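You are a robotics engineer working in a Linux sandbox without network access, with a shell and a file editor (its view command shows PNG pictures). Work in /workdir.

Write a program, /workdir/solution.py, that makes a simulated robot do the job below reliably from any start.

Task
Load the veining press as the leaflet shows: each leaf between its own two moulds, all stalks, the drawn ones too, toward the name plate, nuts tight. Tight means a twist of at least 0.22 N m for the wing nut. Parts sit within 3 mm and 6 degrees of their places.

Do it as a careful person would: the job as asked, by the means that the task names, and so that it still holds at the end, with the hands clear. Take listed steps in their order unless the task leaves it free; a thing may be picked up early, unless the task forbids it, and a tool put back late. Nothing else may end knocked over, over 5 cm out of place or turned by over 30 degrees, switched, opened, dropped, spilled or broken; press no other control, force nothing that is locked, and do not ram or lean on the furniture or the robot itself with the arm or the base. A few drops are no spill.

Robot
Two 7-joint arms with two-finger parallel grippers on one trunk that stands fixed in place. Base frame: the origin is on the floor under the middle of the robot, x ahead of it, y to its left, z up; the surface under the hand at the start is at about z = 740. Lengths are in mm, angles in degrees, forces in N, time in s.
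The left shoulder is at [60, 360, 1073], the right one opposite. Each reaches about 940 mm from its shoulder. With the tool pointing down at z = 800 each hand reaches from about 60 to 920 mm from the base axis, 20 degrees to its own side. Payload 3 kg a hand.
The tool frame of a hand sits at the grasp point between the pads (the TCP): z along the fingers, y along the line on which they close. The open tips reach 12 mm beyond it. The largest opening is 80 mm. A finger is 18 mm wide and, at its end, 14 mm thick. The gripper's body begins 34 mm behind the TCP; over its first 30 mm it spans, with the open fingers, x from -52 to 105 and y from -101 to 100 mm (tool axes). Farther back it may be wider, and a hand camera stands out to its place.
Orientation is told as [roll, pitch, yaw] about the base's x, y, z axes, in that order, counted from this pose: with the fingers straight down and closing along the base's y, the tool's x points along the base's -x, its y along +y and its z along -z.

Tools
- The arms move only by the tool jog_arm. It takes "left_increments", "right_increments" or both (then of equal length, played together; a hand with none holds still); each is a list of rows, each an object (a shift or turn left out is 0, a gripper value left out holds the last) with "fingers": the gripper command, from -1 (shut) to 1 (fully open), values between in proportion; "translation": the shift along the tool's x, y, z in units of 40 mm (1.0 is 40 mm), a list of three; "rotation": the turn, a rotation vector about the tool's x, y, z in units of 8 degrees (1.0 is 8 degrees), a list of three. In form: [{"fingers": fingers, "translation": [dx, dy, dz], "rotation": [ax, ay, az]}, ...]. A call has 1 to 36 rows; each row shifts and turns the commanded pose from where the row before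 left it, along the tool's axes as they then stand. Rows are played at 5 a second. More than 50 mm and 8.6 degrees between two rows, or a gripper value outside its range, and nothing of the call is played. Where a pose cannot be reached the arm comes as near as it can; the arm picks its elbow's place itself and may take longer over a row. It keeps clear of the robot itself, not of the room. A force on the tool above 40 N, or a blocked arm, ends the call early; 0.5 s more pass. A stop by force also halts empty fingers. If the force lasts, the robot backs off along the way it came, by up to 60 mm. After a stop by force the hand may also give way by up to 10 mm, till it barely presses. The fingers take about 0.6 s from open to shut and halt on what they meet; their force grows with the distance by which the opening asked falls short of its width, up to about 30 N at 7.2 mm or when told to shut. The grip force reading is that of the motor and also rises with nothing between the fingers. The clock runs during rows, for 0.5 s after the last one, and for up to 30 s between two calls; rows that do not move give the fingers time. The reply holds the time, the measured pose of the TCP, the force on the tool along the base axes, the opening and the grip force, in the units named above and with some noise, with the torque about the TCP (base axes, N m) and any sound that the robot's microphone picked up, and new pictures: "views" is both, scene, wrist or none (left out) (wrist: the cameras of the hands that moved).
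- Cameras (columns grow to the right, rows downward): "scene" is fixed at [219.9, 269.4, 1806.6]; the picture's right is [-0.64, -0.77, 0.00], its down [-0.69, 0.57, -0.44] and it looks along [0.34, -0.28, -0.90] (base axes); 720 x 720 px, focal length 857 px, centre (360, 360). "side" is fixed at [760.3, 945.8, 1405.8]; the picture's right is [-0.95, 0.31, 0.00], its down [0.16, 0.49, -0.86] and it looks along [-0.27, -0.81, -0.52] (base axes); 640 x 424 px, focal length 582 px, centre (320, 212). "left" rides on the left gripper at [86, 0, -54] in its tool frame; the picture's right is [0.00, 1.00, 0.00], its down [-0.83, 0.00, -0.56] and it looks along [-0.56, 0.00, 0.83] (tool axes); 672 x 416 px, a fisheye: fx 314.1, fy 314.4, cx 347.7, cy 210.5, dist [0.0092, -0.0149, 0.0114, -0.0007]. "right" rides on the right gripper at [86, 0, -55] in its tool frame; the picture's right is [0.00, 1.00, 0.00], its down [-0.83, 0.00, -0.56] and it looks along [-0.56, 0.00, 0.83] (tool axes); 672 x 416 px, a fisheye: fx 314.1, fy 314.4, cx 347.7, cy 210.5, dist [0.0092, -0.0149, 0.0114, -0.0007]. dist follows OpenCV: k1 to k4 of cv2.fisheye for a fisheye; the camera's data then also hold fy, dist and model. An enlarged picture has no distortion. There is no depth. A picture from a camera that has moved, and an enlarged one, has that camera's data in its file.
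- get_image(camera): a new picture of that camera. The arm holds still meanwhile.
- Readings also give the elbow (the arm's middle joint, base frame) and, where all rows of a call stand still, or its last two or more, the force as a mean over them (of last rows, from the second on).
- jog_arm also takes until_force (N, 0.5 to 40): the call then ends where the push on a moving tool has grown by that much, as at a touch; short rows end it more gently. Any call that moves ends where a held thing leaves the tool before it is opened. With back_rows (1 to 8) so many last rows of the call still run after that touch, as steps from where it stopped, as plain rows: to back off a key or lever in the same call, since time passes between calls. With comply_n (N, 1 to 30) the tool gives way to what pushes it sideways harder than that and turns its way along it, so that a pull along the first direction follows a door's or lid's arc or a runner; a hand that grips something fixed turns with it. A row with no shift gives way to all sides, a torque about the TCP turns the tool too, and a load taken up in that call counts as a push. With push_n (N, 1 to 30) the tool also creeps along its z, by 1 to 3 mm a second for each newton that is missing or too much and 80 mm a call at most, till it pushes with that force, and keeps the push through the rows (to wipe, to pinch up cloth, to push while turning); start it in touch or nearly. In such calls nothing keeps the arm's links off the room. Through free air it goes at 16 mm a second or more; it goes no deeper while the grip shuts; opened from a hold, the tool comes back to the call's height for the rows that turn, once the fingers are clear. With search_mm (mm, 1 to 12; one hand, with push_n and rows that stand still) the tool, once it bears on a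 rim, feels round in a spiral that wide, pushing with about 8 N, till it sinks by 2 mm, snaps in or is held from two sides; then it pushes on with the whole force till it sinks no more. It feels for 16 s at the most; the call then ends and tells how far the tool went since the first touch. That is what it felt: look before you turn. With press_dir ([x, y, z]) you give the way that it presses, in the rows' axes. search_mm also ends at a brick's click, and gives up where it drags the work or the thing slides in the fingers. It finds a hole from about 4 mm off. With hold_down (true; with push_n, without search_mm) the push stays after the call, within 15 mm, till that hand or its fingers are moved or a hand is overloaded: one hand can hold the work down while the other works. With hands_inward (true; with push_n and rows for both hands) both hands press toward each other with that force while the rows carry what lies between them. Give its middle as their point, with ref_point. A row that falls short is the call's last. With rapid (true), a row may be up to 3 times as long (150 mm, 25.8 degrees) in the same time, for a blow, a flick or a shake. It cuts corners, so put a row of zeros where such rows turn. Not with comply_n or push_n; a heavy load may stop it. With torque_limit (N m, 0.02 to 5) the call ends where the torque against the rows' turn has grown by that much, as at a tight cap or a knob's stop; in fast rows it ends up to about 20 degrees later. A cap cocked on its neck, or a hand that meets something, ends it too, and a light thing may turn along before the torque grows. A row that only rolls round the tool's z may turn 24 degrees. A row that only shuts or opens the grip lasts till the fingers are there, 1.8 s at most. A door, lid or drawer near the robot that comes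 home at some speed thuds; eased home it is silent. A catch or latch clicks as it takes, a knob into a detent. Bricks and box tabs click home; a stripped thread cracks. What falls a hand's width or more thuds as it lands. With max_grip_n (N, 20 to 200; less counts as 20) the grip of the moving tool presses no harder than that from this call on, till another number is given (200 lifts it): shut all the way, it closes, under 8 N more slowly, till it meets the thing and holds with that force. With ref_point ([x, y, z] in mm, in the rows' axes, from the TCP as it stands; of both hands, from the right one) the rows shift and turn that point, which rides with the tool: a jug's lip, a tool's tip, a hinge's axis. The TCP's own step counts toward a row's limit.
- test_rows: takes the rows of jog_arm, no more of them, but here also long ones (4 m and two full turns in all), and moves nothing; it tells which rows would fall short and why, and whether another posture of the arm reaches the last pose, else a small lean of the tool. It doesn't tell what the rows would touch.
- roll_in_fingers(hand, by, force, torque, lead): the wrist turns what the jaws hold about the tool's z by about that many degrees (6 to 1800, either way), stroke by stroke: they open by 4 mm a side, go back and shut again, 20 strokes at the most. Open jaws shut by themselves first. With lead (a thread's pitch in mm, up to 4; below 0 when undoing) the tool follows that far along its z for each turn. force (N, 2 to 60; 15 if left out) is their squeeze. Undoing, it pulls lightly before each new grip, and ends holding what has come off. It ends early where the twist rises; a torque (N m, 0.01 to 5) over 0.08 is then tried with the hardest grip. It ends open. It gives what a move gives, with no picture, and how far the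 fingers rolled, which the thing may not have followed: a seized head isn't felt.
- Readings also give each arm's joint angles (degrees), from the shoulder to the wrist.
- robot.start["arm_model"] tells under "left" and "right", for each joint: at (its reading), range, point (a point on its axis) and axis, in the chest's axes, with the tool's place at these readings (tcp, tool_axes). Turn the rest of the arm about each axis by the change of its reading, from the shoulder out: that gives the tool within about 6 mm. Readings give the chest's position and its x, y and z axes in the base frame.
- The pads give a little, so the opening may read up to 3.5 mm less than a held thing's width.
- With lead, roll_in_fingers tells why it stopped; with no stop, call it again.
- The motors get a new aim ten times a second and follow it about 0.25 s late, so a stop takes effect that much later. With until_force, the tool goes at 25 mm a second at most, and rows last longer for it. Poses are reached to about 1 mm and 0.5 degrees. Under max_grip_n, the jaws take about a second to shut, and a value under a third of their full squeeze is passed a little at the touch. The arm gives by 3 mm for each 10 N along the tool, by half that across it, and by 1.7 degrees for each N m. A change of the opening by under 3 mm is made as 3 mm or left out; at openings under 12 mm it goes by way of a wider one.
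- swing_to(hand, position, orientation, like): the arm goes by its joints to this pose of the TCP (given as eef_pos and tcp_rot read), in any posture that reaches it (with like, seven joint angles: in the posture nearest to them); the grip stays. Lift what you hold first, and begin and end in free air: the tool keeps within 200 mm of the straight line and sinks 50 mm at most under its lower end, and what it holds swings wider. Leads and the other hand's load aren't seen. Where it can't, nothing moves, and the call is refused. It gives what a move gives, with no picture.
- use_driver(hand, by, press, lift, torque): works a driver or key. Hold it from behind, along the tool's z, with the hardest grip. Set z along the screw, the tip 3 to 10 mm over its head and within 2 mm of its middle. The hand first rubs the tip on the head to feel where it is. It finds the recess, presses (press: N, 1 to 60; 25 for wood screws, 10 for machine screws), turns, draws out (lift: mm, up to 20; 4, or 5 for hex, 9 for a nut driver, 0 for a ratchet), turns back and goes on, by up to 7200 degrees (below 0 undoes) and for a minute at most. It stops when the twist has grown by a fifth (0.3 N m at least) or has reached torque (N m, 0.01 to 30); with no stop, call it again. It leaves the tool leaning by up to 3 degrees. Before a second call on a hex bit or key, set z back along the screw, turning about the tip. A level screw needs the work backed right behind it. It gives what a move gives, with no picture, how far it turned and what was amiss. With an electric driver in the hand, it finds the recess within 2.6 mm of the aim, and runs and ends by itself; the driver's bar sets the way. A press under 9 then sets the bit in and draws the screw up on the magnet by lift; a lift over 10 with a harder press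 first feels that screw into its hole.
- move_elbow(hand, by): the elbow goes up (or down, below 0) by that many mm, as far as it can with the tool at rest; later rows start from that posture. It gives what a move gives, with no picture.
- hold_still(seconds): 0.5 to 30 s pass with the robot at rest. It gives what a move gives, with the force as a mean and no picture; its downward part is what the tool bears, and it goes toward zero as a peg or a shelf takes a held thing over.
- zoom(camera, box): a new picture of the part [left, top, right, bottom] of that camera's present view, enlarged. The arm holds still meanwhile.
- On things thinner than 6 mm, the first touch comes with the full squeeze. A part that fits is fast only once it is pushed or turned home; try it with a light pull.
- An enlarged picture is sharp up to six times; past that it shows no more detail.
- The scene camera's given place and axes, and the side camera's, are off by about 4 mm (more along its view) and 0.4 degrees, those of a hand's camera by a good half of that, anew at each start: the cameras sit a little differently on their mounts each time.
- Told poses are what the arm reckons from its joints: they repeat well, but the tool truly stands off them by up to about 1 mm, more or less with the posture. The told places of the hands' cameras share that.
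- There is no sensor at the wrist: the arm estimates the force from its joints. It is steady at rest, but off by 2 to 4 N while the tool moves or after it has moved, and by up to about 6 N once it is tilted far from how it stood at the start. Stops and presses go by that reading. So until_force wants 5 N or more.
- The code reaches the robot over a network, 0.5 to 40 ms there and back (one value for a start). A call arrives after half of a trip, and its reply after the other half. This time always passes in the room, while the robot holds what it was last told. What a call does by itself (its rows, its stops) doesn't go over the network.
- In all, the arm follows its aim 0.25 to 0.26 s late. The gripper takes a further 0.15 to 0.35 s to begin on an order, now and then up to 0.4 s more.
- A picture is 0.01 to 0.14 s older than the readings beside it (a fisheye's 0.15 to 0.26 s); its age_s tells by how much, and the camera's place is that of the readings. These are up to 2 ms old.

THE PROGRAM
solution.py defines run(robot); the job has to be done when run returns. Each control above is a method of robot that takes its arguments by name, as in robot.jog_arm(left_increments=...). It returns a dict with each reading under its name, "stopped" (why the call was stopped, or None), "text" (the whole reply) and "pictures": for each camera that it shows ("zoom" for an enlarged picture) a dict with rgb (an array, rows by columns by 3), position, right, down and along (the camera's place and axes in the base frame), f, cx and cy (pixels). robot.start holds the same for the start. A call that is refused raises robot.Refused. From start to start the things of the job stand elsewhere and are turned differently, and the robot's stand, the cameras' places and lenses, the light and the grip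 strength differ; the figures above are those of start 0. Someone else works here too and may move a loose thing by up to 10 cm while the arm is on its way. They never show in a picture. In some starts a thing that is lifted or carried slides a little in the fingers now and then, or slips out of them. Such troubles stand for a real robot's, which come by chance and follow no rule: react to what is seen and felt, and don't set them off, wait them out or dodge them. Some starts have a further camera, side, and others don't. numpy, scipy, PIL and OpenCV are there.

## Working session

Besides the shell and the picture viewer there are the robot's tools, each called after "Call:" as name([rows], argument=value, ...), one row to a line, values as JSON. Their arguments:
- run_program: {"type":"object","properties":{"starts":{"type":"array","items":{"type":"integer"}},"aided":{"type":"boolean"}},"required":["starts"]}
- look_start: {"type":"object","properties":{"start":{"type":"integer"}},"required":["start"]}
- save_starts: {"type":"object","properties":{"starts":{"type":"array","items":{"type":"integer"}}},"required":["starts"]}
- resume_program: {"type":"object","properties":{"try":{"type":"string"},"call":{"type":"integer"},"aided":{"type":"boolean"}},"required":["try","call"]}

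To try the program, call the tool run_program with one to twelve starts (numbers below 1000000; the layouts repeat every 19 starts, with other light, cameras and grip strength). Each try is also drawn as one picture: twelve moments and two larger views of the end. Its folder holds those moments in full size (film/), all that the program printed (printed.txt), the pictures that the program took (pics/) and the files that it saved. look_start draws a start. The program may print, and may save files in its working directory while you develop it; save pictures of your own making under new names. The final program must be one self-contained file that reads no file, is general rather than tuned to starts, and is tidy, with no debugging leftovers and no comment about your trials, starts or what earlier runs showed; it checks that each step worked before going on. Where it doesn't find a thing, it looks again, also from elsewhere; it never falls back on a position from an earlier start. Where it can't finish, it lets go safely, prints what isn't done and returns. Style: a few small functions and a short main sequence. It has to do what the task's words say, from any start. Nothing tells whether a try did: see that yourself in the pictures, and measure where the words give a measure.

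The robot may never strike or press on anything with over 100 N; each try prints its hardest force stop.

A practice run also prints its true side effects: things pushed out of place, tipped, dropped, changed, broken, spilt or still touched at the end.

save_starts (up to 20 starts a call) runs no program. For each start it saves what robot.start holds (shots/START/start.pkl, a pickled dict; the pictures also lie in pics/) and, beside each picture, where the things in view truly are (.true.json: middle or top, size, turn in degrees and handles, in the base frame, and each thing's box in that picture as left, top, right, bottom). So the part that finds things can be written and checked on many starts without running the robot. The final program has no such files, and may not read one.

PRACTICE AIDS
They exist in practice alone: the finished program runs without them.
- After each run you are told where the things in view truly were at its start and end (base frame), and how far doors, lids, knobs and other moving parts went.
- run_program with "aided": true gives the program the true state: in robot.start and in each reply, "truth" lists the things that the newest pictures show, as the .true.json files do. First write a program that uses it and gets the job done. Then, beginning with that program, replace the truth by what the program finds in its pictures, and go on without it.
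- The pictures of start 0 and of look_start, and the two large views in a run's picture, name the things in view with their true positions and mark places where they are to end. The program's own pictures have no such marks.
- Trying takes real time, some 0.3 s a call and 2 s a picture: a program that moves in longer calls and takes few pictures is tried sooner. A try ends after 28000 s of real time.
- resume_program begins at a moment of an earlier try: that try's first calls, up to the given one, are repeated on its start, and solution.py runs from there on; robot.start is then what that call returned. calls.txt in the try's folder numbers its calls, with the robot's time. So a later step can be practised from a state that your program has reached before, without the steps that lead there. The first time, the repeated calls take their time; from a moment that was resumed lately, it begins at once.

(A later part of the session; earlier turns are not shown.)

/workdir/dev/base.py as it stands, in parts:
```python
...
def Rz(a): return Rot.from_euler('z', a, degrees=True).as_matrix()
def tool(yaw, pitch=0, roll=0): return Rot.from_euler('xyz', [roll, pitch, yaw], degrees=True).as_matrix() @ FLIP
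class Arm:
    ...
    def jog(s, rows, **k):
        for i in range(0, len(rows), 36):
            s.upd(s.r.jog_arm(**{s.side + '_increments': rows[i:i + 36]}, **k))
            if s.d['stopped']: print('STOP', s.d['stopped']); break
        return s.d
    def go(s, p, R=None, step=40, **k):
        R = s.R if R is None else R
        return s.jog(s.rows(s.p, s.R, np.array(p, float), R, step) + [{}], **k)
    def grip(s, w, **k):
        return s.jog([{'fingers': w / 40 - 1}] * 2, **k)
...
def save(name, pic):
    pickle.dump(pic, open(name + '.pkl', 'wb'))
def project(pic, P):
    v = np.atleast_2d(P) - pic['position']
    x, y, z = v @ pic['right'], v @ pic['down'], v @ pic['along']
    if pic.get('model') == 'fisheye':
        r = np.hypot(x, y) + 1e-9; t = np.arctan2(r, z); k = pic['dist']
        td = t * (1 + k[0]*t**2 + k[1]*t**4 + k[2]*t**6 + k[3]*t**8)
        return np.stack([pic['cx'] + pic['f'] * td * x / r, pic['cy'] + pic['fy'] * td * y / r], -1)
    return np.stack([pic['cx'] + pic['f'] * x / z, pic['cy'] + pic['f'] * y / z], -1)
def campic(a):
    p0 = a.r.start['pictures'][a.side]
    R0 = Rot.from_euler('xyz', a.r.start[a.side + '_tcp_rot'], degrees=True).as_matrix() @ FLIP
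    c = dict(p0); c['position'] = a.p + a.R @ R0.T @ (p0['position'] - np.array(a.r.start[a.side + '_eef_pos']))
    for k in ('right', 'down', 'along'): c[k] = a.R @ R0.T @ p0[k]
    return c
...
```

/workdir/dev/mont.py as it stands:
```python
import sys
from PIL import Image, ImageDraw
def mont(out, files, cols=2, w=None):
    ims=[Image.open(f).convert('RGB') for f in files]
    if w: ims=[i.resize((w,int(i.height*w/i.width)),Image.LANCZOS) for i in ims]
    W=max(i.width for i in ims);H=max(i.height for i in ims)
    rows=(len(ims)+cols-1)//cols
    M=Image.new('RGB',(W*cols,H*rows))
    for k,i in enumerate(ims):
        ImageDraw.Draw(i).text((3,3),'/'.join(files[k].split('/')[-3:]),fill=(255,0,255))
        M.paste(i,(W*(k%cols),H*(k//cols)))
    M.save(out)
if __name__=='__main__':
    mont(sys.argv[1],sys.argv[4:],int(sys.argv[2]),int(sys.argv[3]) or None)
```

Call:
run_program(starts=[0])

```text
start 0: the program ran to its end; ended at 17 s after 17 calls; force stops 0; side effects: none; picture: runs/004_start0/film.png
truly, at the start (base frame, mm): veining press base middle [546.0, 26.0, 789.0], turned 16.0 degrees; blue lower mould middle [617.0, 183.0, 745.0], turned -91.0 degrees; wired rose leaf middle [703.0, -50.0, 755.0], turned -94.0 degrees; blue upper mould middle [718.0, -238.0, 745.0], turned -92.0 degrees; yellow lower mould middle [724.0, 222.0, 745.0], turned 89.0 degrees; wired round leaf middle [713.0, 98.0, 755.0], turned -94.0 degrees; yellow upper mould middle [542.0, -169.0, 745.0], turned -89.0 degrees; red lower mould middle [534.0, 273.0, 745.0], turned -94.0 degrees; wired willow leaf middle [708.0, 24.0, 755.0], turned -94.0 degrees; red upper mould middle [639.0, -199.0, 745.0], turned -94.0 degrees; press bar middle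 [814.0, -20.0, 746.0], turned -89.0 degrees; washer middle [798.0, 283.0, 757.0], turned -95.0 degrees; washer middle [808.0, -161.0, 757.0], turned -100.0 degrees; wing nut middle [793.0, 222.0, 759.0], turned -95.0 degrees; wing nut middle [798.0, -221.0, 759.0], turned -100.0 degrees; red rose pick middle [727.0, -477.0, 769.0], turned -90.0 degrees
truly, at the end (base frame, mm): veining press base middle [546.0, 26.0, 789.0], turned 16.0 degrees; blue lower mould middle [617.0, 183.0, 745.0], turned -91.0 degrees; wired rose leaf middle [703.0, -50.0, 755.0], turned -94.0 degrees; blue upper mould middle [718.0, -238.0, 745.0], turned -92.0 degrees; yellow lower mould middle [724.0, 222.0, 745.0], turned 89.0 degrees; wired round leaf middle [713.0, 98.0, 755.0], turned -94.0 degrees; yellow upper mould middle [542.0, -169.0, 745.0], turned -89.0 degrees; red lower mould middle [534.0, 273.0, 745.0], turned -94.0 degrees; wired willow leaf middle [708.0, 24.0, 755.0], turned -94.0 degrees; red upper mould middle [639.0, -199.0, 745.0], turned -94.0 degrees; press bar middle [814.0, -20.0, 746.0], turned -89.0 degrees; washer middle [798.0, 283.0, 757.0], turned -95.0 degrees; washer middle [808.0, -161.0, 757.0], turned -100.0 degrees; wing nut middle [793.0, 222.0, 759.0], turned -95.0 degrees; wing nut middle [798.0, -221.0, 759.0], turned -100.0 degrees; red rose pick middle [727.0, -477.0, 769.0], turned -90.0 degrees
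time: 2.7
left_eef_pos: [616.9, 510.4, 1081.8]
left_tcp_rot: [35.2, 0.1, -17.9]
left_force: [0.6, 2.4, 0.9]
left_ft_torque: [-0.15, 0.05, -0.27]
left_grip_width: 80.1
left_gripper_force: 0.0
left_joint angles: [-29.0, -1.6, 20.4, 124.4, -42.8, 48.5, 0.2]
left_elbow: [133.9, 367.9, 1390.9]
right_eef_pos: [480.4, -286.2, 1054.2]
right_tcp_rot: [0.0, 0.0, 0.0]
right_force: [-0.8, 0.1, 0.0]
right_ft_torque: [0.07, -0.17, -0.1]
right_grip_width: 80.1
right_gripper_force: 0.0
right_joint angles: [5.0, -19.8, 4.8, 142.3, 1.9, 57.5, 8.4]
right_elbow: [30.1, -356.0, 1398.0]
left joints allow a turn about the tool's z of: [200.0, -110.0]
chest position: [-0.0, 0.0, 1073.0]
chest axes: [[1.0, 0.0, 0.0], [0.0, 1.0, 0.0], [0.0, 0.0, 1.0]]
time: 5.8
left_eef_pos: [617.8, 510.2, 1082.0]
left_tcp_rot: [-0.1, 35.2, -108.5]
left_force: [0.1, 2.0, -1.2]
left_ft_torque: [0.1, 0.03, -0.34]
left_grip_width: 80.1
left_gripper_force: 0.2
left_joint angles: [-26.7, -1.6, 18.1, 124.5, -42.8, 48.2, -90.1]
left_elbow: [133.9, 367.9, 1390.9]
right_eef_pos: [480.4, -286.3, 1054.2]
right_tcp_rot: [0.0, 0.0, 0.0]
right_force: [-0.8, -0.4, -0.3]
right_ft_torque: [0.13, -0.18, -0.09]
right_grip_width: 80.1
right_gripper_force: 0.0
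right_joint angles: [5.0, -19.8, 4.8, 142.3, 1.9, 57.5, 8.4]
right_elbow: [30.1, -356.0, 1398.0]
left joints allow a turn about the tool's z of: [110.0, -200.0]
chest position: [-0.0, -0.1, 1073.0]
chest axes: [[1.0, 0.0, 0.0], [0.0, 1.0, 0.0001], [0.0, -0.0001, 1.0]]
time: 11.2
left_eef_pos: [617.8, 510.3, 1082.1]
left_tcp_rot: [-0.1, 35.2, -108.5]
left_force: [0.0, 2.0, -1.1]
left_mean force: [0.02, 1.98, -1.19]
left_ft_torque: [0.09, 0.03, -0.34]
left_grip_width: 0.0
left_gripper_force: 23.1
left_joint angles: [-26.7, -1.6, 18.1, 124.5, -42.8, 48.2, -90.1]
left_elbow: [133.9, 367.9, 1390.9]
right_eef_pos: [480.4, -286.3, 1054.2]
right_tcp_rot: [0.0, 0.0, 0.0]
right_force: [-0.8, -0.4, -0.3]
right_mean force: [-0.9, -0.37, -0.27]
right_ft_torque: [0.13, -0.18, -0.1]
right_grip_width: 80.1
right_gripper_force: 0.0
right_joint angles: [5.0, -19.8, 4.8, 142.3, 1.9, 57.5, 8.4]
right_elbow: [30.1, -356.0, 1398.0]
left joints allow a turn about the tool's z of: [110.0, -200.0]
chest position: [-0.0, 0.0, 1073.0]
chest axes: [[1.0, 0.0, 0.0], [0.0, 1.0, 0.0], [0.0, 0.0, 1.0]]
```

```bash
cd /workdir; ls runs/004_start0; cat > dev/g1.py <<'E'
import sys; sys.path.insert(0,'dev')
from base import *
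from mont import mont
import glob
def grid(f,ax,step,rng):
    z=pickle.load(open(glob.glob('runs/004_start0/**/'+f+'.pkl',recursive=True)[0],'rb'))
    im=z['rgb'].copy(); ov=im.copy()
    for a in range(-rng,rng+1,step):
        for ends,lab in (([(a,-rng-40),(a,20)],1),([(-rng,a-40),(rng,a-40)],0)):
            P=[z['p']+z['R'][:,ax]*u+z['R'][:,2]*w for u,w in ends]
            q=project(z,np.array(P)).astype(int)
            cv2.line(ov,tuple(q[0]),tuple(q[1]),(255,0,0) if ends[0][1-lab]==0 else (0,255,255),1)
            if lab: cv2.putText(im,str(a),tuple(q[1]+[-8,12]),0,.4,(255,0,0));cv2.putText(ov,str(a),tuple(q[1]+[-8,12]),0,.4,(255,0,0))
            else:
                for i in (im,ov): cv2.putText(i,str(a-40),(2,int(q[:,1].mean())),0,.4,(255,0,0))
    im=cv2.addWeighted(im,.7,ov,.3,0)
    cv2.imwrite(f'/tmp/{f}.png',im[...,::-1]); return f'/tmp/{f}.png'
mont('/tmp/a.png',[grid('sy_150',0,20,140),grid('sy_53',0,10,60),grid('sx_150',1,20,140),grid('sx30_53',1,10,60),grid('sx0_53',1,10,60),grid('sd_53',1,60,60)],3)
E
python3 dev/g1.py
```

```text
calls.txt
film
film.png
pics
printed.txt
sd_53.pkl
solution.py
sx0_53.pkl
sx30_53.pkl
sx_150.pkl
sy_150.pkl
sy_53.pkl
```

View /tmp/a.png

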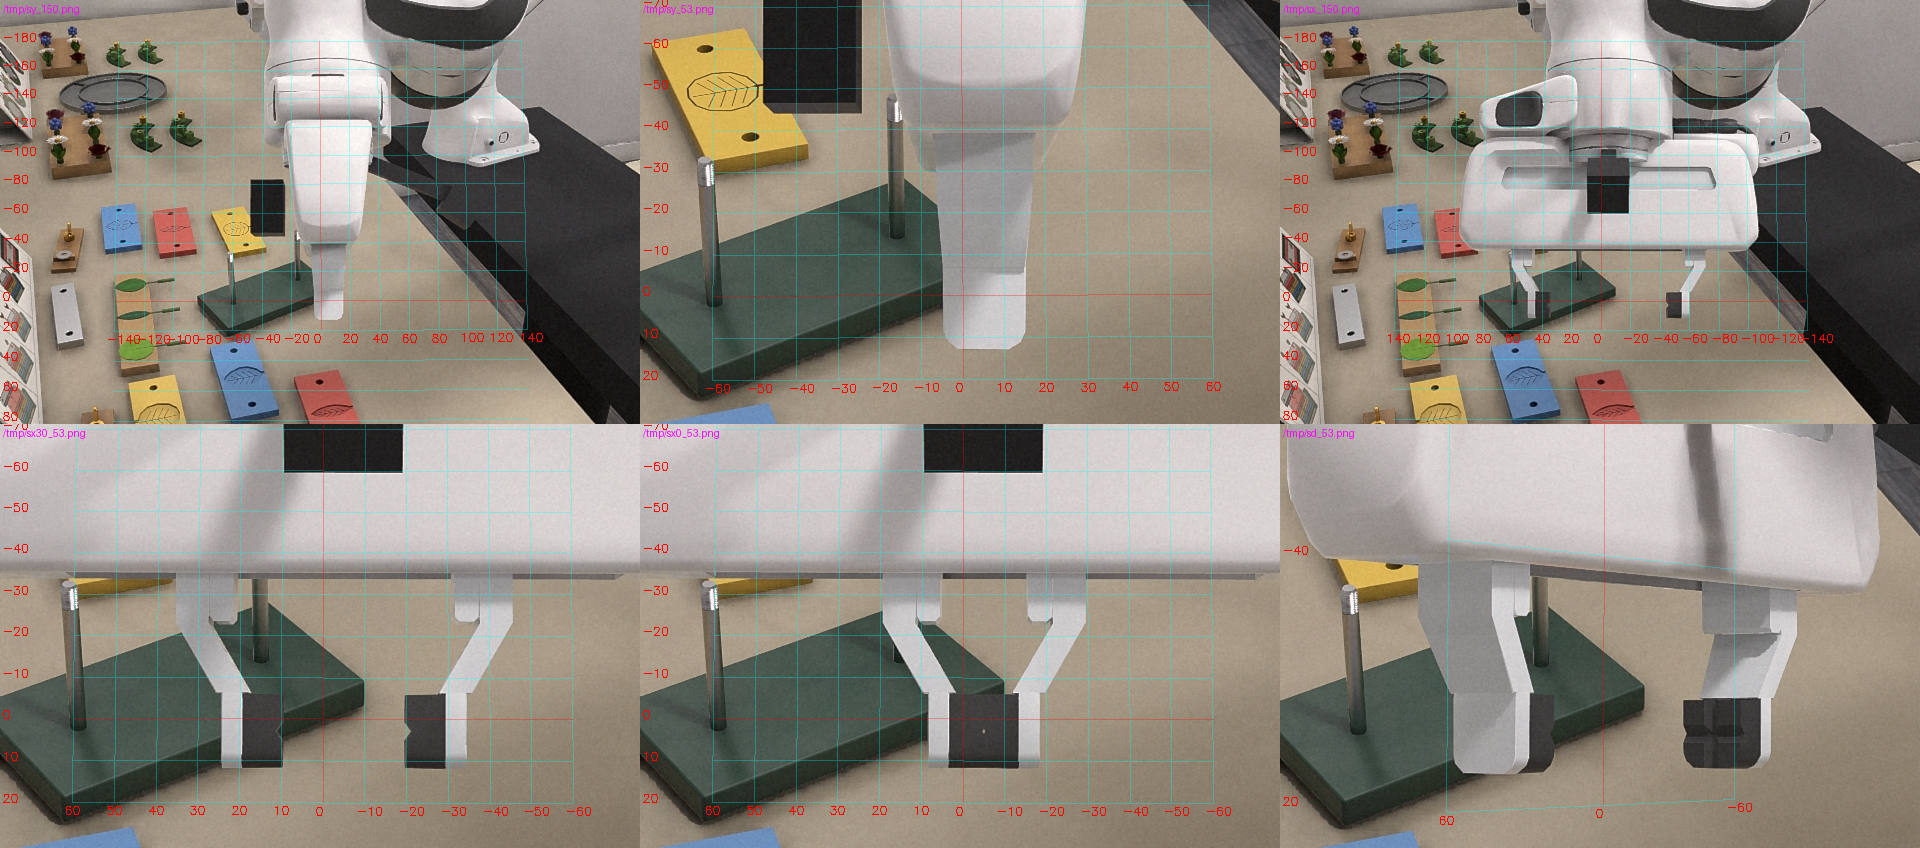

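```bash
cd /workdir; ls runs/004_start0/pics | grep zoom.png; python3 - <<'E'
import cv2,numpy as np,pickle,glob
a=cv2.imread('/tmp/sy_150.png')[40:340,220:560].astype(float)
a=(255*(a/255)**0.6).astype(np.uint8)
a=cv2.resize(a,None,fx=2.2,fy=2.2,interpolation=cv2.INTER_CUBIC)
fs=sorted(glob.glob('runs/004_start0/pics/*zoom.png'))
b=[cv2.imread(f) for f in fs]; b=[x for x in b if x.shape[1]==672]
b=[cv2.resize(x,(660,660)) for x in b]
cv2.imwrite('/tmp/a.png',np.hstack([a]+b))
E
```

```text
002_zoom.png
003_zoom.png
006_zoom.png
009_zoom.png
010_zoom.png
014_zoom.png
015_zoom.png
020_zoom.png
```

View /tmp/a.png

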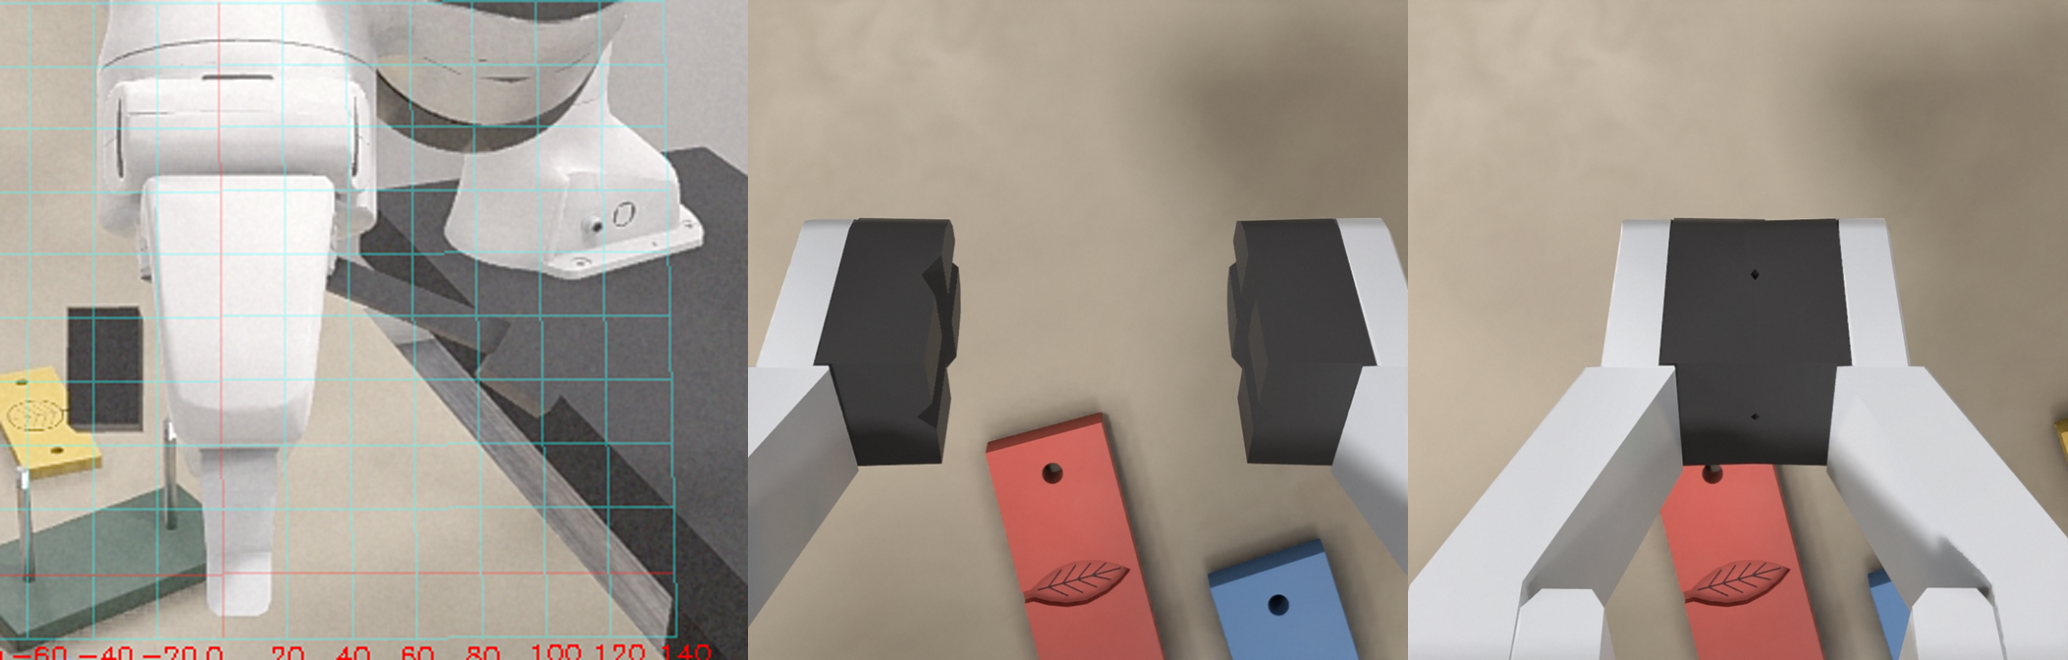

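```bash
cd /workdir; cat >> dev/base.py <<'E'
def shot(a, pts, tag, pad=8):
    q = project(campic(a), np.array(pts, float))
    lo, hi = q.min(0) - pad, q.max(0) + pad
    lo = np.maximum(lo, 0); hi = np.minimum(hi, [671, 415])
    z = a.r.zoom(camera=a.side, box=[int(lo[0]), int(lo[1]), int(hi[0]), int(hi[1])])['pictures']['zoom']
    z.update(p=a.p, R=a.R, w=a.d[a.side + '_grip_width'], q=a.d[a.side + '_joint angles'])
    save(tag, z); return z
def corners(t, dz=0):
    c, s = np.array(t['centre']), np.array(t['size']) / 2
    return [c + Rz(t['yaw']) @ (s * [i, j, k]) for i in (-1, 1) for j in (-1, 1) for k in (-1, 1)]
E
cat dev/base.py > solution.py; cat >> solution.py <<'E'
def run(robot):
    L, R = Arm(robot,'left'), Arm(robot,'right')
    T={t['name']:t for t in robot.start['truth']}
    save('truth',robot.start['truth'])
    L.go([450,500,1050],tool(0)); R.go([450,-350,1050],tool(0))
    for a,name,home in ((R,'red upper mould',[450,-350,1050]),(L,'blue lower mould',[450,500,1050])):
        t=T[name]; c=np.array(t['centre']); k=0
        a.go([c[0],c[1],980],tool(0))
        for dx,dy,z,yaw,pi,ro in [(0,0,960,0,0,0),(0,0,960,-85,0,0),(0,0,960,85,0,0),(0,0,870,85,0,0),(0,0,870,0,0,0),(0,0,870,-85,0,0),(-60,0,870,0,0,0),(0,80,870,0,0,0),(0,-80,870,0,0,0),(-60,0,870,0,-25,0),(0,0,870,0,20,0),(0,-50,870,0,0,25),(0,50,870,0,0,-25)]:
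            a.go([c[0]+dx,c[1]+dy,z],tool(yaw,pi,ro)); a.jog([{}]*2)
            shot(a,corners(t),f'cal_{a.side}_{k}'); k+=1
        a.go([c[0]-100,c[1],980],tool(0))
        for w in (60,20):
            a.grip(w); a.jog([{}]*3)
            shot(a,[a.p+a.R@np.array([x,y,z]) for x in (-9,9) for y in (-w/2-16,w/2+16) for z in (-6,12)],f'fin_{a.side}_{w}')
        a.grip(80)
        if a is R: a.go(home,tool(0))
    a=L
    b=T['veining press base']; c=np.array(b['centre']); k=0
    for yaw,back,z,pi in [(0,0,930,0),(80,0,930,0),(-80,0,930,0),(-80,40,880,0),(0,110,860,-30)]:
        a.go([*(c+Rz(yaw)@[-back,0,0])[:2],z],tool(yaw,pi)); a.jog([{}]*2)
        shot(a,corners(b),f'base_{k}')
        for i in (-1,1):
            s=c+Rz(b['yaw'])@[50*i,0,43]
            shot(a,[s],f'stud{i}_{k}',56)
        k+=1
    a.go([c[0],c[1],950],tool(0))
    for name in ('wired round leaf','wired willow leaf','wired rose leaf','press bar'):
        t=T[name]; c=np.array(t['centre'])
        for k,yaw in enumerate((0,-80)):
            a.go([c[0]-20,c[1],880],tool(yaw)); a.jog([{}]*2)
            shot(a,corners(t),f'{name.split()[1]}_{k}')
E
```

```text
(no output)
```

Call:
run_program(starts=[0,5,11], aided=true)

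```text
start 0: the program ran to its end; ended at 154 s after 149 calls; force stops 0; side effects: none; picture: runs/005_start0/film.png
truly, at the start (base frame, mm): veining press base middle [546.0, 26.0, 789.0], turned 16.0 degrees; blue lower mould middle [617.0, 183.0, 745.0], turned -91.0 degrees; wired rose leaf middle [703.0, -50.0, 755.0], turned -94.0 degrees; blue upper mould middle [718.0, -238.0, 745.0], turned -92.0 degrees; yellow lower mould middle [724.0, 222.0, 745.0], turned 89.0 degrees; wired round leaf middle [713.0, 98.0, 755.0], turned -94.0 degrees; yellow upper mould middle [542.0, -169.0, 745.0], turned -89.0 degrees; red lower mould middle [534.0, 273.0, 745.0], turned -94.0 degrees; wired willow leaf middle [708.0, 24.0, 755.0], turned -94.0 degrees; red upper mould middle [639.0, -199.0, 745.0], turned -94.0 degrees; press bar middle [814.0, -20.0, 746.0], turned -89.0 degrees; washer middle [798.0, 283.0, 757.0], turned -95.0 degrees; washer middle [808.0, -161.0, 757.0], turned -100.0 degrees; wing nut middle [793.0, 222.0, 759.0], turned -95.0 degrees; wing nut middle [798.0, -221.0, 759.0], turned -100.0 degrees; red rose pick middle [727.0, -477.0, 769.0], turned -90.0 degrees
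truly, at the end (base frame, mm): veining press base middle [546.0, 26.0, 789.0], turned 16.0 degrees; blue lower mould middle [617.0, 183.0, 745.0], turned -91.0 degrees; wired rose leaf middle [703.0, -50.0, 755.0], turned -94.0 degrees; blue upper mould middle [718.0, -238.0, 745.0], turned -92.0 degrees; yellow lower mould middle [724.0, 222.0, 745.0], turned 89.0 degrees; wired round leaf middle [713.0, 98.0, 755.0], turned -94.0 degrees; yellow upper mould middle [542.0, -169.0, 745.0], turned -89.0 degrees; red lower mould middle [534.0, 273.0, 745.0], turned -94.0 degrees; wired willow leaf middle [708.0, 24.0, 755.0], turned -94.0 degrees; red upper mould middle [639.0, -199.0, 745.0], turned -94.0 degrees; press bar middle [814.0, -20.0, 746.0], turned -89.0 degrees; washer middle [798.0, 283.0, 757.0], turned -95.0 degrees; washer middle [808.0, -161.0, 757.0], turned -100.0 degrees; wing nut middle [793.0, 222.0, 759.0], turned -95.0 degrees; wing nut middle [798.0, -221.0, 759.0], turned -100.0 degrees; cork block middle [726.0, 23.0, 747.0], turned -94.0 degrees

start 5: the program ran to its end; ended at 148 s after 149 calls; force stops 0; side effects: none; picture: runs/005_start5/film.png
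truly, at the start (base frame, mm): veining press base middle [406.0, 161.0, 789.0], turned 65.0 degrees; blue lower mould middle [590.0, 388.0, 745.0], turned -79.0 degrees; wired rose leaf middle [562.0, 90.0, 755.0], turned -99.0 degrees; blue upper mould middle [687.0, -114.0, 745.0], turned -99.0 degrees; yellow lower mould middle [681.0, 369.0, 745.0], turned -93.0 degrees; wired round leaf middle [584.0, 237.0, 755.0], turned -99.0 degrees; yellow upper mould middle [380.0, -33.0, 745.0], turned -106.0 degrees; red lower mould middle [427.0, 361.0, 745.0], turned -90.0 degrees; wired willow leaf middle [573.0, 163.0, 755.0], turned -99.0 degrees; red upper mould middle [486.0, -123.0, 745.0], turned -87.0 degrees; press bar middle [759.0, 157.0, 746.0], turned -89.0 degrees; washer middle [755.0, 394.0, 757.0], turned -86.0 degrees; washer middle [765.0, -6.0, 757.0], turned -93.0 degrees; wing nut middle [760.0, 333.0, 759.0], turned -86.0 degrees; wing nut middle [762.0, -67.0, 759.0], turned -93.0 degrees; cork block middle [591.0, 161.0, 747.0], turned -99.0 degrees
truly, at the end (base frame, mm): veining press base middle [406.0, 161.0, 789.0], turned 65.0 degrees; blue lower mould middle [590.0, 388.0, 745.0], turned -79.0 degrees; wired rose leaf middle [562.0, 90.0, 755.0], turned -99.0 degrees; blue upper mould middle [687.0, -114.0, 745.0], turned -99.0 degrees; yellow lower mould middle [681.0, 369.0, 745.0], turned -93.0 degrees; wired round leaf middle [584.0, 237.0, 755.0], turned -99.0 degrees; yellow upper mould middle [380.0, -33.0, 745.0], turned -106.0 degrees; red lower mould middle [427.0, 361.0, 745.0], turned -90.0 degrees; wired willow leaf middle [573.0, 163.0, 755.0], turned -99.0 degrees; red upper mould middle [486.0, -123.0, 745.0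], turned -87.0 degrees; press bar middle [759.0, 157.0, 746.0], turned -89.0 degrees; washer middle [755.0, 394.0, 757.0], turned -86.0 degrees; washer middle [765.0, -6.0, 757.0], turned -93.0 degrees; wing nut middle [760.0, 333.0, 759.0], turned -86.0 degrees; wing nut middle [762.0, -67.0, 759.0], turned -93.0 degrees; cork block middle [591.0, 161.0, 747.0], turned -99.0 degrees

start 11: the program ran to its end; ended at 162 s after 149 calls; force stops 0; side effects: none; picture: runs/005_start11/film.png
truly, at the start (base frame, mm): veining press base middle [382.0, 96.0, 789.0], turned -168.0 degrees; blue lower mould middle [568.0, 345.0, 745.0], turned -83.0 degrees; wired rose leaf middle [681.0, 11.0, 755.0], turned -89.0 degrees; blue upper mould middle [692.0, -152.0, 745.0], turned -82.0 degrees; yellow lower mould middle [667.0, 357.0, 745.0], turned -91.0 degrees; wired round leaf middle [677.0, 159.0, 755.0], turned -89.0 degrees; yellow upper mould middle [462.0, -116.0, 745.0], turned -118.0 degrees; red lower mould middle [470.0, 271.0, 745.0], turned -82.0 degrees; wired willow leaf middle [679.0, 85.0, 755.0], turned -89.0 degrees; red upper mould middle [579.0, -28.0, 745.0], turned -102.0 degrees; press bar middle [760.0, 53.0, 746.0], turned -86.0 degrees; washer middle [746.0, 394.0, 757.0], turned -91.0 degrees; washer middle [766.0, -84.0, 757.0], turned -90.0 degrees; wing nut middle [745.0, 333.0, 759.0], turned -91.0 degrees; wing nut middle [766.0, -145.0, 759.0], turned -90.0 degrees; cork block middle [697.0, 86.0, 747.0], turned -89.0 degrees
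truly, at the end (base frame, mm): veining press base middle [382.0, 96.0, 789.0], turned -168.0 degrees; blue lower mould middle [568.0, 345.0, 745.0], turned -83.0 degrees; wired rose leaf middle [681.0, 11.0, 755.0], turned -89.0 degrees; blue upper mould middle [692.0, -152.0, 745.0], turned -82.0 degrees; yellow lower mould middle [667.0, 357.0, 745.0], turned -91.0 degrees; wired round leaf middle [677.0, 159.0, 755.0], turned -89.0 degrees; yellow upper mould middle [462.0, -116.0, 745.0], turned -118.0 degrees; red lower mould middle [470.0, 271.0, 745.0], turned -82.0 degrees; wired willow leaf middle [679.0, 85.0, 755.0], turned -89.0 degrees; red upper mould middle [579.0, -28.0, 745.0], turned -102.0 degrees; press bar middle [760.0, 53.0, 746.0], turned -86.0 degrees; washer middle [746.0, 394.0, 757.0], turned -91.0 degrees; washer middle [766.0, -84.0, 757.0], turned -90.0 degrees; wing nut middle [745.0, 333.0, 759.0], turned -91.0 degrees; wing nut middle [766.0, -145.0, 759.0], turned -90.0 degrees; cork block middle [697.0, 86.0, 747.0], turned -89.0 degrees
```

```bash
cd /workdir; ls runs/005_start0 | tr '\n' ' '; cat > dev/pm.py <<'E'
import sys,pickle
from PIL import Image, ImageDraw
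out,cols,w=sys.argv[1],int(sys.argv[2]),int(sys.argv[3]); files=sys.argv[4:]
rows=(len(files)+cols-1)//cols
M=Image.new('RGB',(w*cols,w*rows))
for k,f in enumerate(files):
    i=Image.fromarray(pickle.load(open(f,'rb'))['rgb']) if f.endswith('pkl') else Image.open(f).convert('RGB')
    i=i.resize((w,int(w*i.height/i.width)),Image.LANCZOS)
    ImageDraw.Draw(i).text((3,3),f.replace('runs/','').replace('/pics',''),fill=(255,0,255))
    M.paste(i,(w*(k%cols),w*(k//cols)))
M.save(out)
E
D=runs/005_start0; python3 dev/pm.py /tmp/a.png 4 450 $D/base_0.pkl $D/base_3.pkl $D/stud1_3.pkl $D/stud1_4.pkl $D/round_0.pkl $D/willow_1.pkl $D/rose_1.pkl $D/bar_0.pkl $D/cal_left_4.pkl $D/cal_right_4.pkl $D/fin_left_60.pkl runs/005_start5/stud-1_0.pkl
```

```text
bar_0.pkl bar_1.pkl base_0.pkl base_1.pkl base_2.pkl base_3.pkl base_4.pkl cal_left_0.pkl cal_left_1.pkl cal_left_10.pkl cal_left_11.pkl cal_left_12.pkl cal_left_2.pkl cal_left_3.pkl cal_left_4.pkl cal_left_5.pkl cal_left_6.pkl cal_left_7.pkl cal_left_8.pkl cal_left_9.pkl cal_right_0.pkl cal_right_1.pkl cal_right_10.pkl cal_right_11.pkl cal_right_12.pkl cal_right_2.pkl cal_right_3.pkl cal_right_4.pkl cal_right_5.pkl cal_right_6.pkl cal_right_7.pkl cal_right_8.pkl cal_right_9.pkl calls.txt film film.png fin_left_20.pkl fin_left_60.pkl fin_right_20.pkl fin_right_60.pkl pics printed.txt rose_0.pkl rose_1.pkl round_0.pkl round_1.pkl solution.py stud-1_0.pkl stud-1_1.pkl stud-1_2.pkl stud-1_3.pkl stud-1_4.pkl stud1_0.pkl stud1_1.pkl stud1_2.pkl stud1_3.pkl stud1_4.pkl truth.pkl willow_0.pkl willow_1.pkl 
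```

View /tmp/a.png

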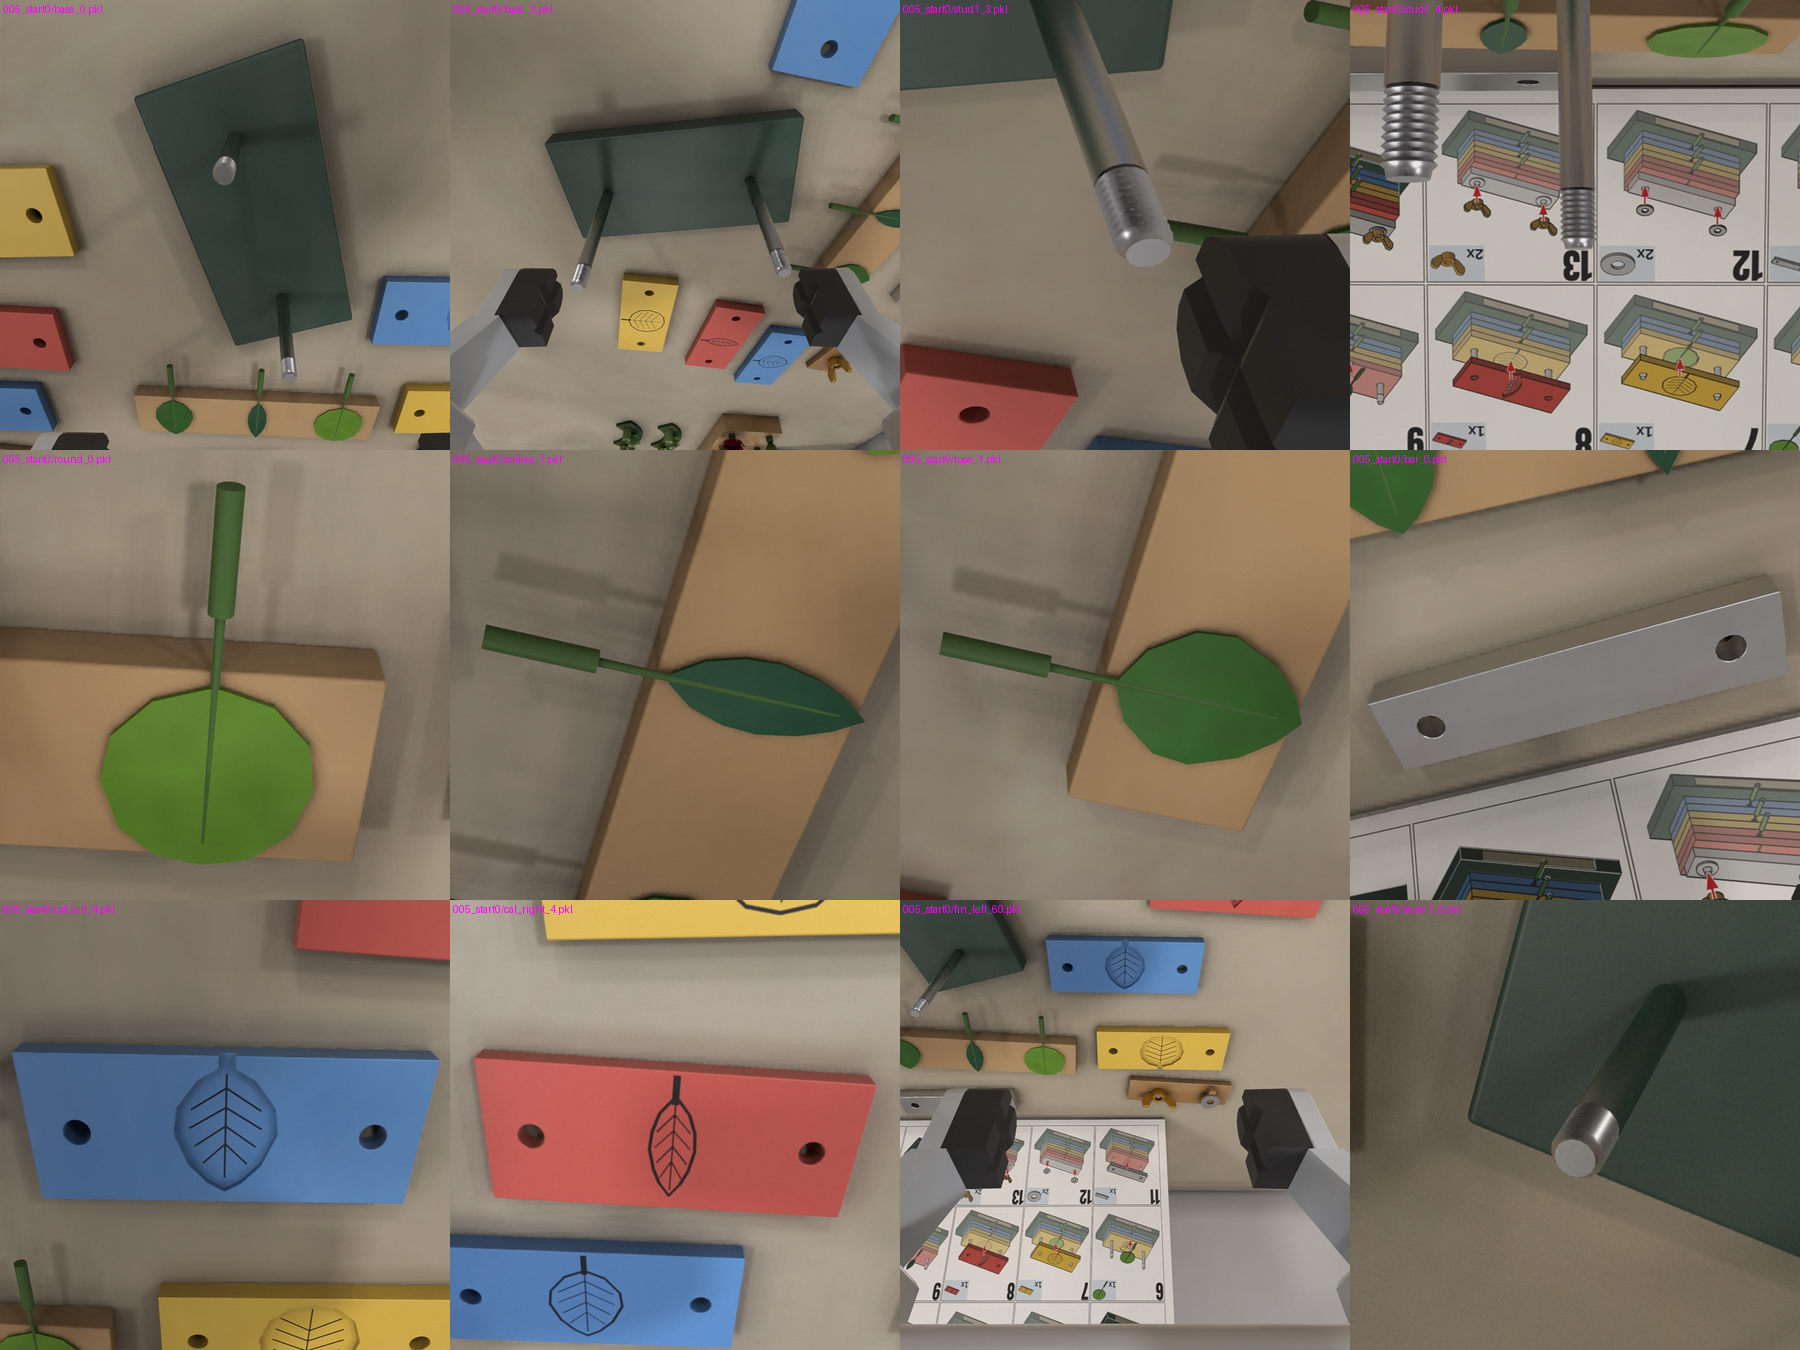

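```bash
cd /workdir; cat > dev/core.py <<'E'
import numpy as np, cv2, pickle
from scipy.optimize import least_squares
from scipy.spatial.transform import Rotation as Rot
FLIP = np.diag([-1.0, 1.0, -1.0])
def Rz(a): return Rot.from_euler('z', a, degrees=True).as_matrix()
def RV(v): return Rot.from_rotvec(np.radians(v)).as_matrix()
class View:
    def __init__(s, pic, cal=None):
        s.pic=pic; s.rgb = pic['rgb'].astype(np.float32); s.f, s.c = pic['f'], np.array([pic['cx'], pic['cy']])
        s.p, s.R = pic.get('p'), pic.get('R')
        s.C0 = np.array(pic['position']); s.M0 = np.array([pic['right'], pic['down'], pic['along']]).T
        s.set(cal)
    def set(s, cal):
        s.C, s.M = s.C0, s.M0
        if cal is not None:
            s.C = s.C0 + s.R @ cal[:3]; s.M = s.R @ RV(cal[3:6]) @ s.R.T @ s.M0
        return s
    def project(s, P):
        v = (np.asarray(P) - s.C) @ s.M
        return s.c + s.f * v[..., :2] / v[..., 2:] - 0.5
    def sample(s, uv, img=None):
        return cv2.remap(s.rgb if img is None else img, uv[..., 0].astype(np.float32), uv[..., 1].astype(np.float32), cv2.INTER_LINEAR, borderMode=cv2.BORDER_REPLICATE)
    def top(s, c, yaw, half, res):
        gx, gy = np.meshgrid(np.arange(-half[0], half[0] + 1e-6, res), np.arange(half[1], -half[1] - 1e-6, -res))
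        return s.sample(s.project(np.stack([gx, gy, 0 * gx], -1) @ Rz(yaw).T + c))
def load(f, cal=None): return View(pickle.load(open(f, 'rb')), cal)
def circle(c, r, n=32):
    a = np.arange(n) * 2 * np.pi / n
    u = np.stack([np.cos(a), np.sin(a), 0 * a], -1)
    return c + r * u, np.stack([-u[:, 1], u[:, 0], 0 * a], -1)
def match(view, P, T, reach):
    uv = view.project(P); t = view.project(P + .1 * T) - uv
    n = t[:, ::-1] * [1, -1] / np.linalg.norm(t, axis=1)[:, None]
    scale = view.f / ((P - view.C) @ view.M[:, 2])
    o = np.linspace(-reach, reach, 41)
    prof = view.sample(uv[:, None] + n[:, None] * (o * scale[:, None])[..., None], cv2.GaussianBlur(view.rgb, (0, 0), 1.0))
    g = np.linalg.norm(np.gradient(np.log(prof + 15), axis=1), axis=2)
    k = np.argmax(g[:, 1:-1] * np.exp(-.5 * (o[1:-1] / reach) ** 2), 1) + 1
    i = np.arange(len(k)); a, b, c = g[i, k - 1], g[i, k], g[i, k + 1]
    d = o[k] + np.clip((a - c) / (2 * np.minimum(a - 2 * b + c, -1e-9)), -1, 1) * (o[1] - o[0])
    ok = (uv > 3).all(1) & (uv < np.array(view.rgb.shape[1::-1]) - 4).all(1)
    return uv + n * (d * scale)[:, None], n / scale[:, None], ok
def fit(views, outline, x, reaches, prior=None):
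    for reach in reaches:
        found = [match(v, *outline(x, v), reach) for v in views]
        def res(x):
            r = []
            for v, (uv, n, ok) in zip(views, found):
                P = outline(x, v)[0]
                r.append(((v.project(P) - uv) * n).sum(1)[ok])
            return np.concatenate(r + ([prior(x)] if prior else []))
        sol = least_squares(res, x, loss='soft_l1', f_scale=reach / 8); x = sol.x
    return x, sol.fun
E
cat > dev/c1.py <<'E'
import sys; sys.path.insert(0,'dev')
from core import *
np.set_printoptions(precision=2,suppress=True,linewidth=160)
cals={}
for st in (0,5,11):
    D=f'runs/005_start{st}/'
    T={t['name']:t for t in pickle.load(open(D+'truth.pkl','rb'))}
    for side,name in (('right','red upper mould'),('left','blue lower mould')):
        t=T[name]; vs=[load(D+f'cal_{side}_{k}.pkl') for k in range(13)]
        H=[]
        for v in vs:
            hs=[]
            for sg in (-1,1):
                c=np.array(t['centre'])+Rz(t['yaw'])@[50*sg,0,5]
                im=v.top(c,0,(12,12),.25).sum(2)
                k=np.zeros((37,37),np.float32); cv2.circle(k,(18,18),18,1,-1)
                r=cv2.filter2D(im,-1,k); j,i=np.unravel_index(r.argmin(),r.shape); c=c+[i*.25-12,12-j*.25,0]
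                x,r=fit([v],lambda x,v:circle(np.array([x[0],x[1],750]),x[2]),np.array([c[0],c[1],4.7]),(2,1,.6))
                hs.append((v.project(np.array([x[0],x[1],750])),x[2],np.median(abs(r))))
            H.append(hs)
        def res(x,idx):
            out=[]
            for k in idx:
                v=vs[k].set(x[:6])
                for j in (0,1):
                    P=np.array([x[6],x[7],x[8]])+Rz(x[9])@[x[10]*(2*j-1),0,0]
                    out.append((v.project(P)-H[k][j][0])*((P-v.C)@v.M[:,2])/v.f)
            return np.concatenate(out)
        x0=np.array([0]*6+[*t['centre'][:2],750,t['yaw'],50.])
        print(st,side,'truth',t['centre'],t['yaw'],'radius',np.median([[h[1] for h in hs] for hs in H]).round(2))
        for idx in (range(13),):
            s=least_squares(res,x0,args=(idx,)); print('  all',s.x,'rms',s.fun.std().round(3),abs(s.fun).max().round(2))
        cals[st,side]=s.x[:6]
        for idx in (range(9),[1,2,3,5,4],[0,3,5,6],[0,3,5]):
            s2=least_squares(lambda x:np.r_[res(x,idx),x[2]-s.x[2],x[10]-s.x[10]],x0); print('  sub',s2.x,'rms',s2.fun.std().round(3),abs(res(s2.x,range(9))).max().round(2))
pickle.dump(cals,open('dev/cals.pkl','wb'))
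E
python3 dev/c1.py
```

```text
0 right truth [639.0, -199.0, 745.0] -94.0 radius 4.6
  all [   4.17   -0.19   -1.86    0.15   -0.25   -0.01  638.77 -199.33  749.64  -93.61   52.03] rms 0.106 0.24
  sub [   4.17   -0.18   -1.86    0.15   -0.25   -0.01  638.76 -199.34  749.66  -93.59   52.02] rms 0.111 0.23
  sub [   4.15    0.19   -1.86    0.18   -0.24    0.13  638.81 -199.37  749.73  -93.74   52.  ] rms 0.066 0.45
  sub [   4.79    0.26   -1.86    0.14   -0.4     0.23  638.78 -199.42  749.82  -93.84   52.09] rms 0.043 0.6
  sub [   2.7   -18.01   -1.86    0.23   -0.44  -11.92  638.93 -199.44  750.14  -81.68   52.02] rms 0.033 15.09
0 left truth [617.0, 183.0, 745.0] -91.0 radius 4.8
  all [ -2.87  -0.43   6.03  -0.09  -0.43   0.   616.83 182.53 750.02 -90.87  51.96] rms 0.133 0.34
  sub [ -2.89  -0.25   6.03  -0.07  -0.43   0.05 616.82 182.49 750.02 -90.92  51.95] rms 0.102 0.25
  sub [ -2.98  -5.07   6.03   0.01  -0.45  -3.52 616.88 182.5  750.12 -87.34  51.94] rms 0.1 4.89
  sub [ -2.29  -0.21   6.03  -0.06  -0.58   0.07 616.8  182.5  750.33 -90.91  51.99] rms 0.038 0.32
  sub [ -4.22 -17.27   6.03  -0.08  -0.59 -12.01 616.97 182.55 750.63 -78.86  51.93] rms 0.019 15.8
5 right truth [486.0, -123.0, 745.0] -87.0 radius 4.64
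  all [  -1.44   -0.41    0.9     0.15   -0.19    0.01  485.88 -122.84  749.56  -87.25   52.01] rms 0.101 0.25
  sub [  -1.46   -0.45    0.9     0.14   -0.18    0.01  485.87 -122.82  749.52  -87.25   52.01] rms 0.098 0.26
  sub [  -1.59   -5.37    0.9     0.09   -0.2    -3.26  485.91 -122.81  749.66  -83.99   51.99] rms 0.089 4.46
  sub [  -0.79   -1.17    0.9     0.04   -0.4    -0.23  485.98 -122.75  750.08  -87.04   52.03] rms 0.039 0.62
  sub [  -1.33    6.68    0.9     0.04   -0.32    5.15  485.99 -122.72  749.97  -92.42   51.99] rms 0.034 6.92
5 left truth [590.0, 388.0, 745.0] -79.0 radius 4.59
  all [  2.78   2.05  -4.51   0.11  -0.01   0.03 589.52 388.62 749.73 -79.48  51.97] rms 0.125 0.37
  sub [  2.7    1.95  -4.51   0.1    0.     0.01 589.52 388.63 749.76 -79.46  51.95] rms 0.126 0.36
  sub [  2.05   8.61  -4.51   0.2    0.1    4.1  589.63 388.71 749.6  -83.52  51.96] rms 0.067 5.4
  sub [  2.89   1.85  -4.51   0.    -0.13   0.15 589.54 388.6  750.44 -79.63  51.88] rms 0.057 0.62
  sub [ -1.23  28.07  -4.51   0.13  -0.24  17.02 589.91 388.8  750.73 -96.49  51.9 ] rms 0.052 22.0
11 right truth [579.0, -28.0, 745.0] -102.0 radius 4.76
  all [  -1.47    1.1    -0.02    0.02   -0.01    0.02  579.28  -27.63  749.85 -101.79   51.97] rms 0.133 0.32
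  sub [  -1.6     1.03   -0.02    0.      0.02    0.03  579.27  -27.63  749.84 -101.81   51.94] rms 0.127 0.32
  sub [  -2.35   12.15   -0.02   -0.02   -0.01    7.68  579.33  -27.63  749.86 -109.48   51.92] rms 0.115 10.21
  sub [  -0.89    0.56   -0.02   -0.04   -0.07   -0.15  579.21  -27.53  749.47 -101.63   52.09] rms 0.043 0.52
  sub [-17.57 -51.64  -0.02  -0.07  -0.32 -37.9  578.68 -27.52 750.59 -63.87  51.97] rms 0.012 46.71
11 left truth [568.0, 345.0, 745.0] -83.0 radius 4.6
  all [ -1.    -0.65  -1.12  -0.12  -0.01  -0.15 568.71 345.38 750.04 -82.64  51.95] rms 0.135 0.43
  sub [ -1.07  -0.89  -1.12  -0.17   0.01  -0.16 568.71 345.42 750.   -82.62  51.94] rms 0.101 0.2
  sub [ -2.46 -17.19  -1.12  -0.33  -0.07 -10.85 568.58 345.5  750.19 -71.93  51.92] rms 0.086 13.74
  sub [ -0.8   -1.71  -1.12  -0.32  -0.04  -0.36 568.68 345.5  749.93 -82.48  51.98] rms 0.071 0.35
  sub [-55.39 -79.86  -1.12  -0.1   -0.08 -68.91 567.75 345.26 750.29 -13.87  51.97] rms 0.023 80.25
```

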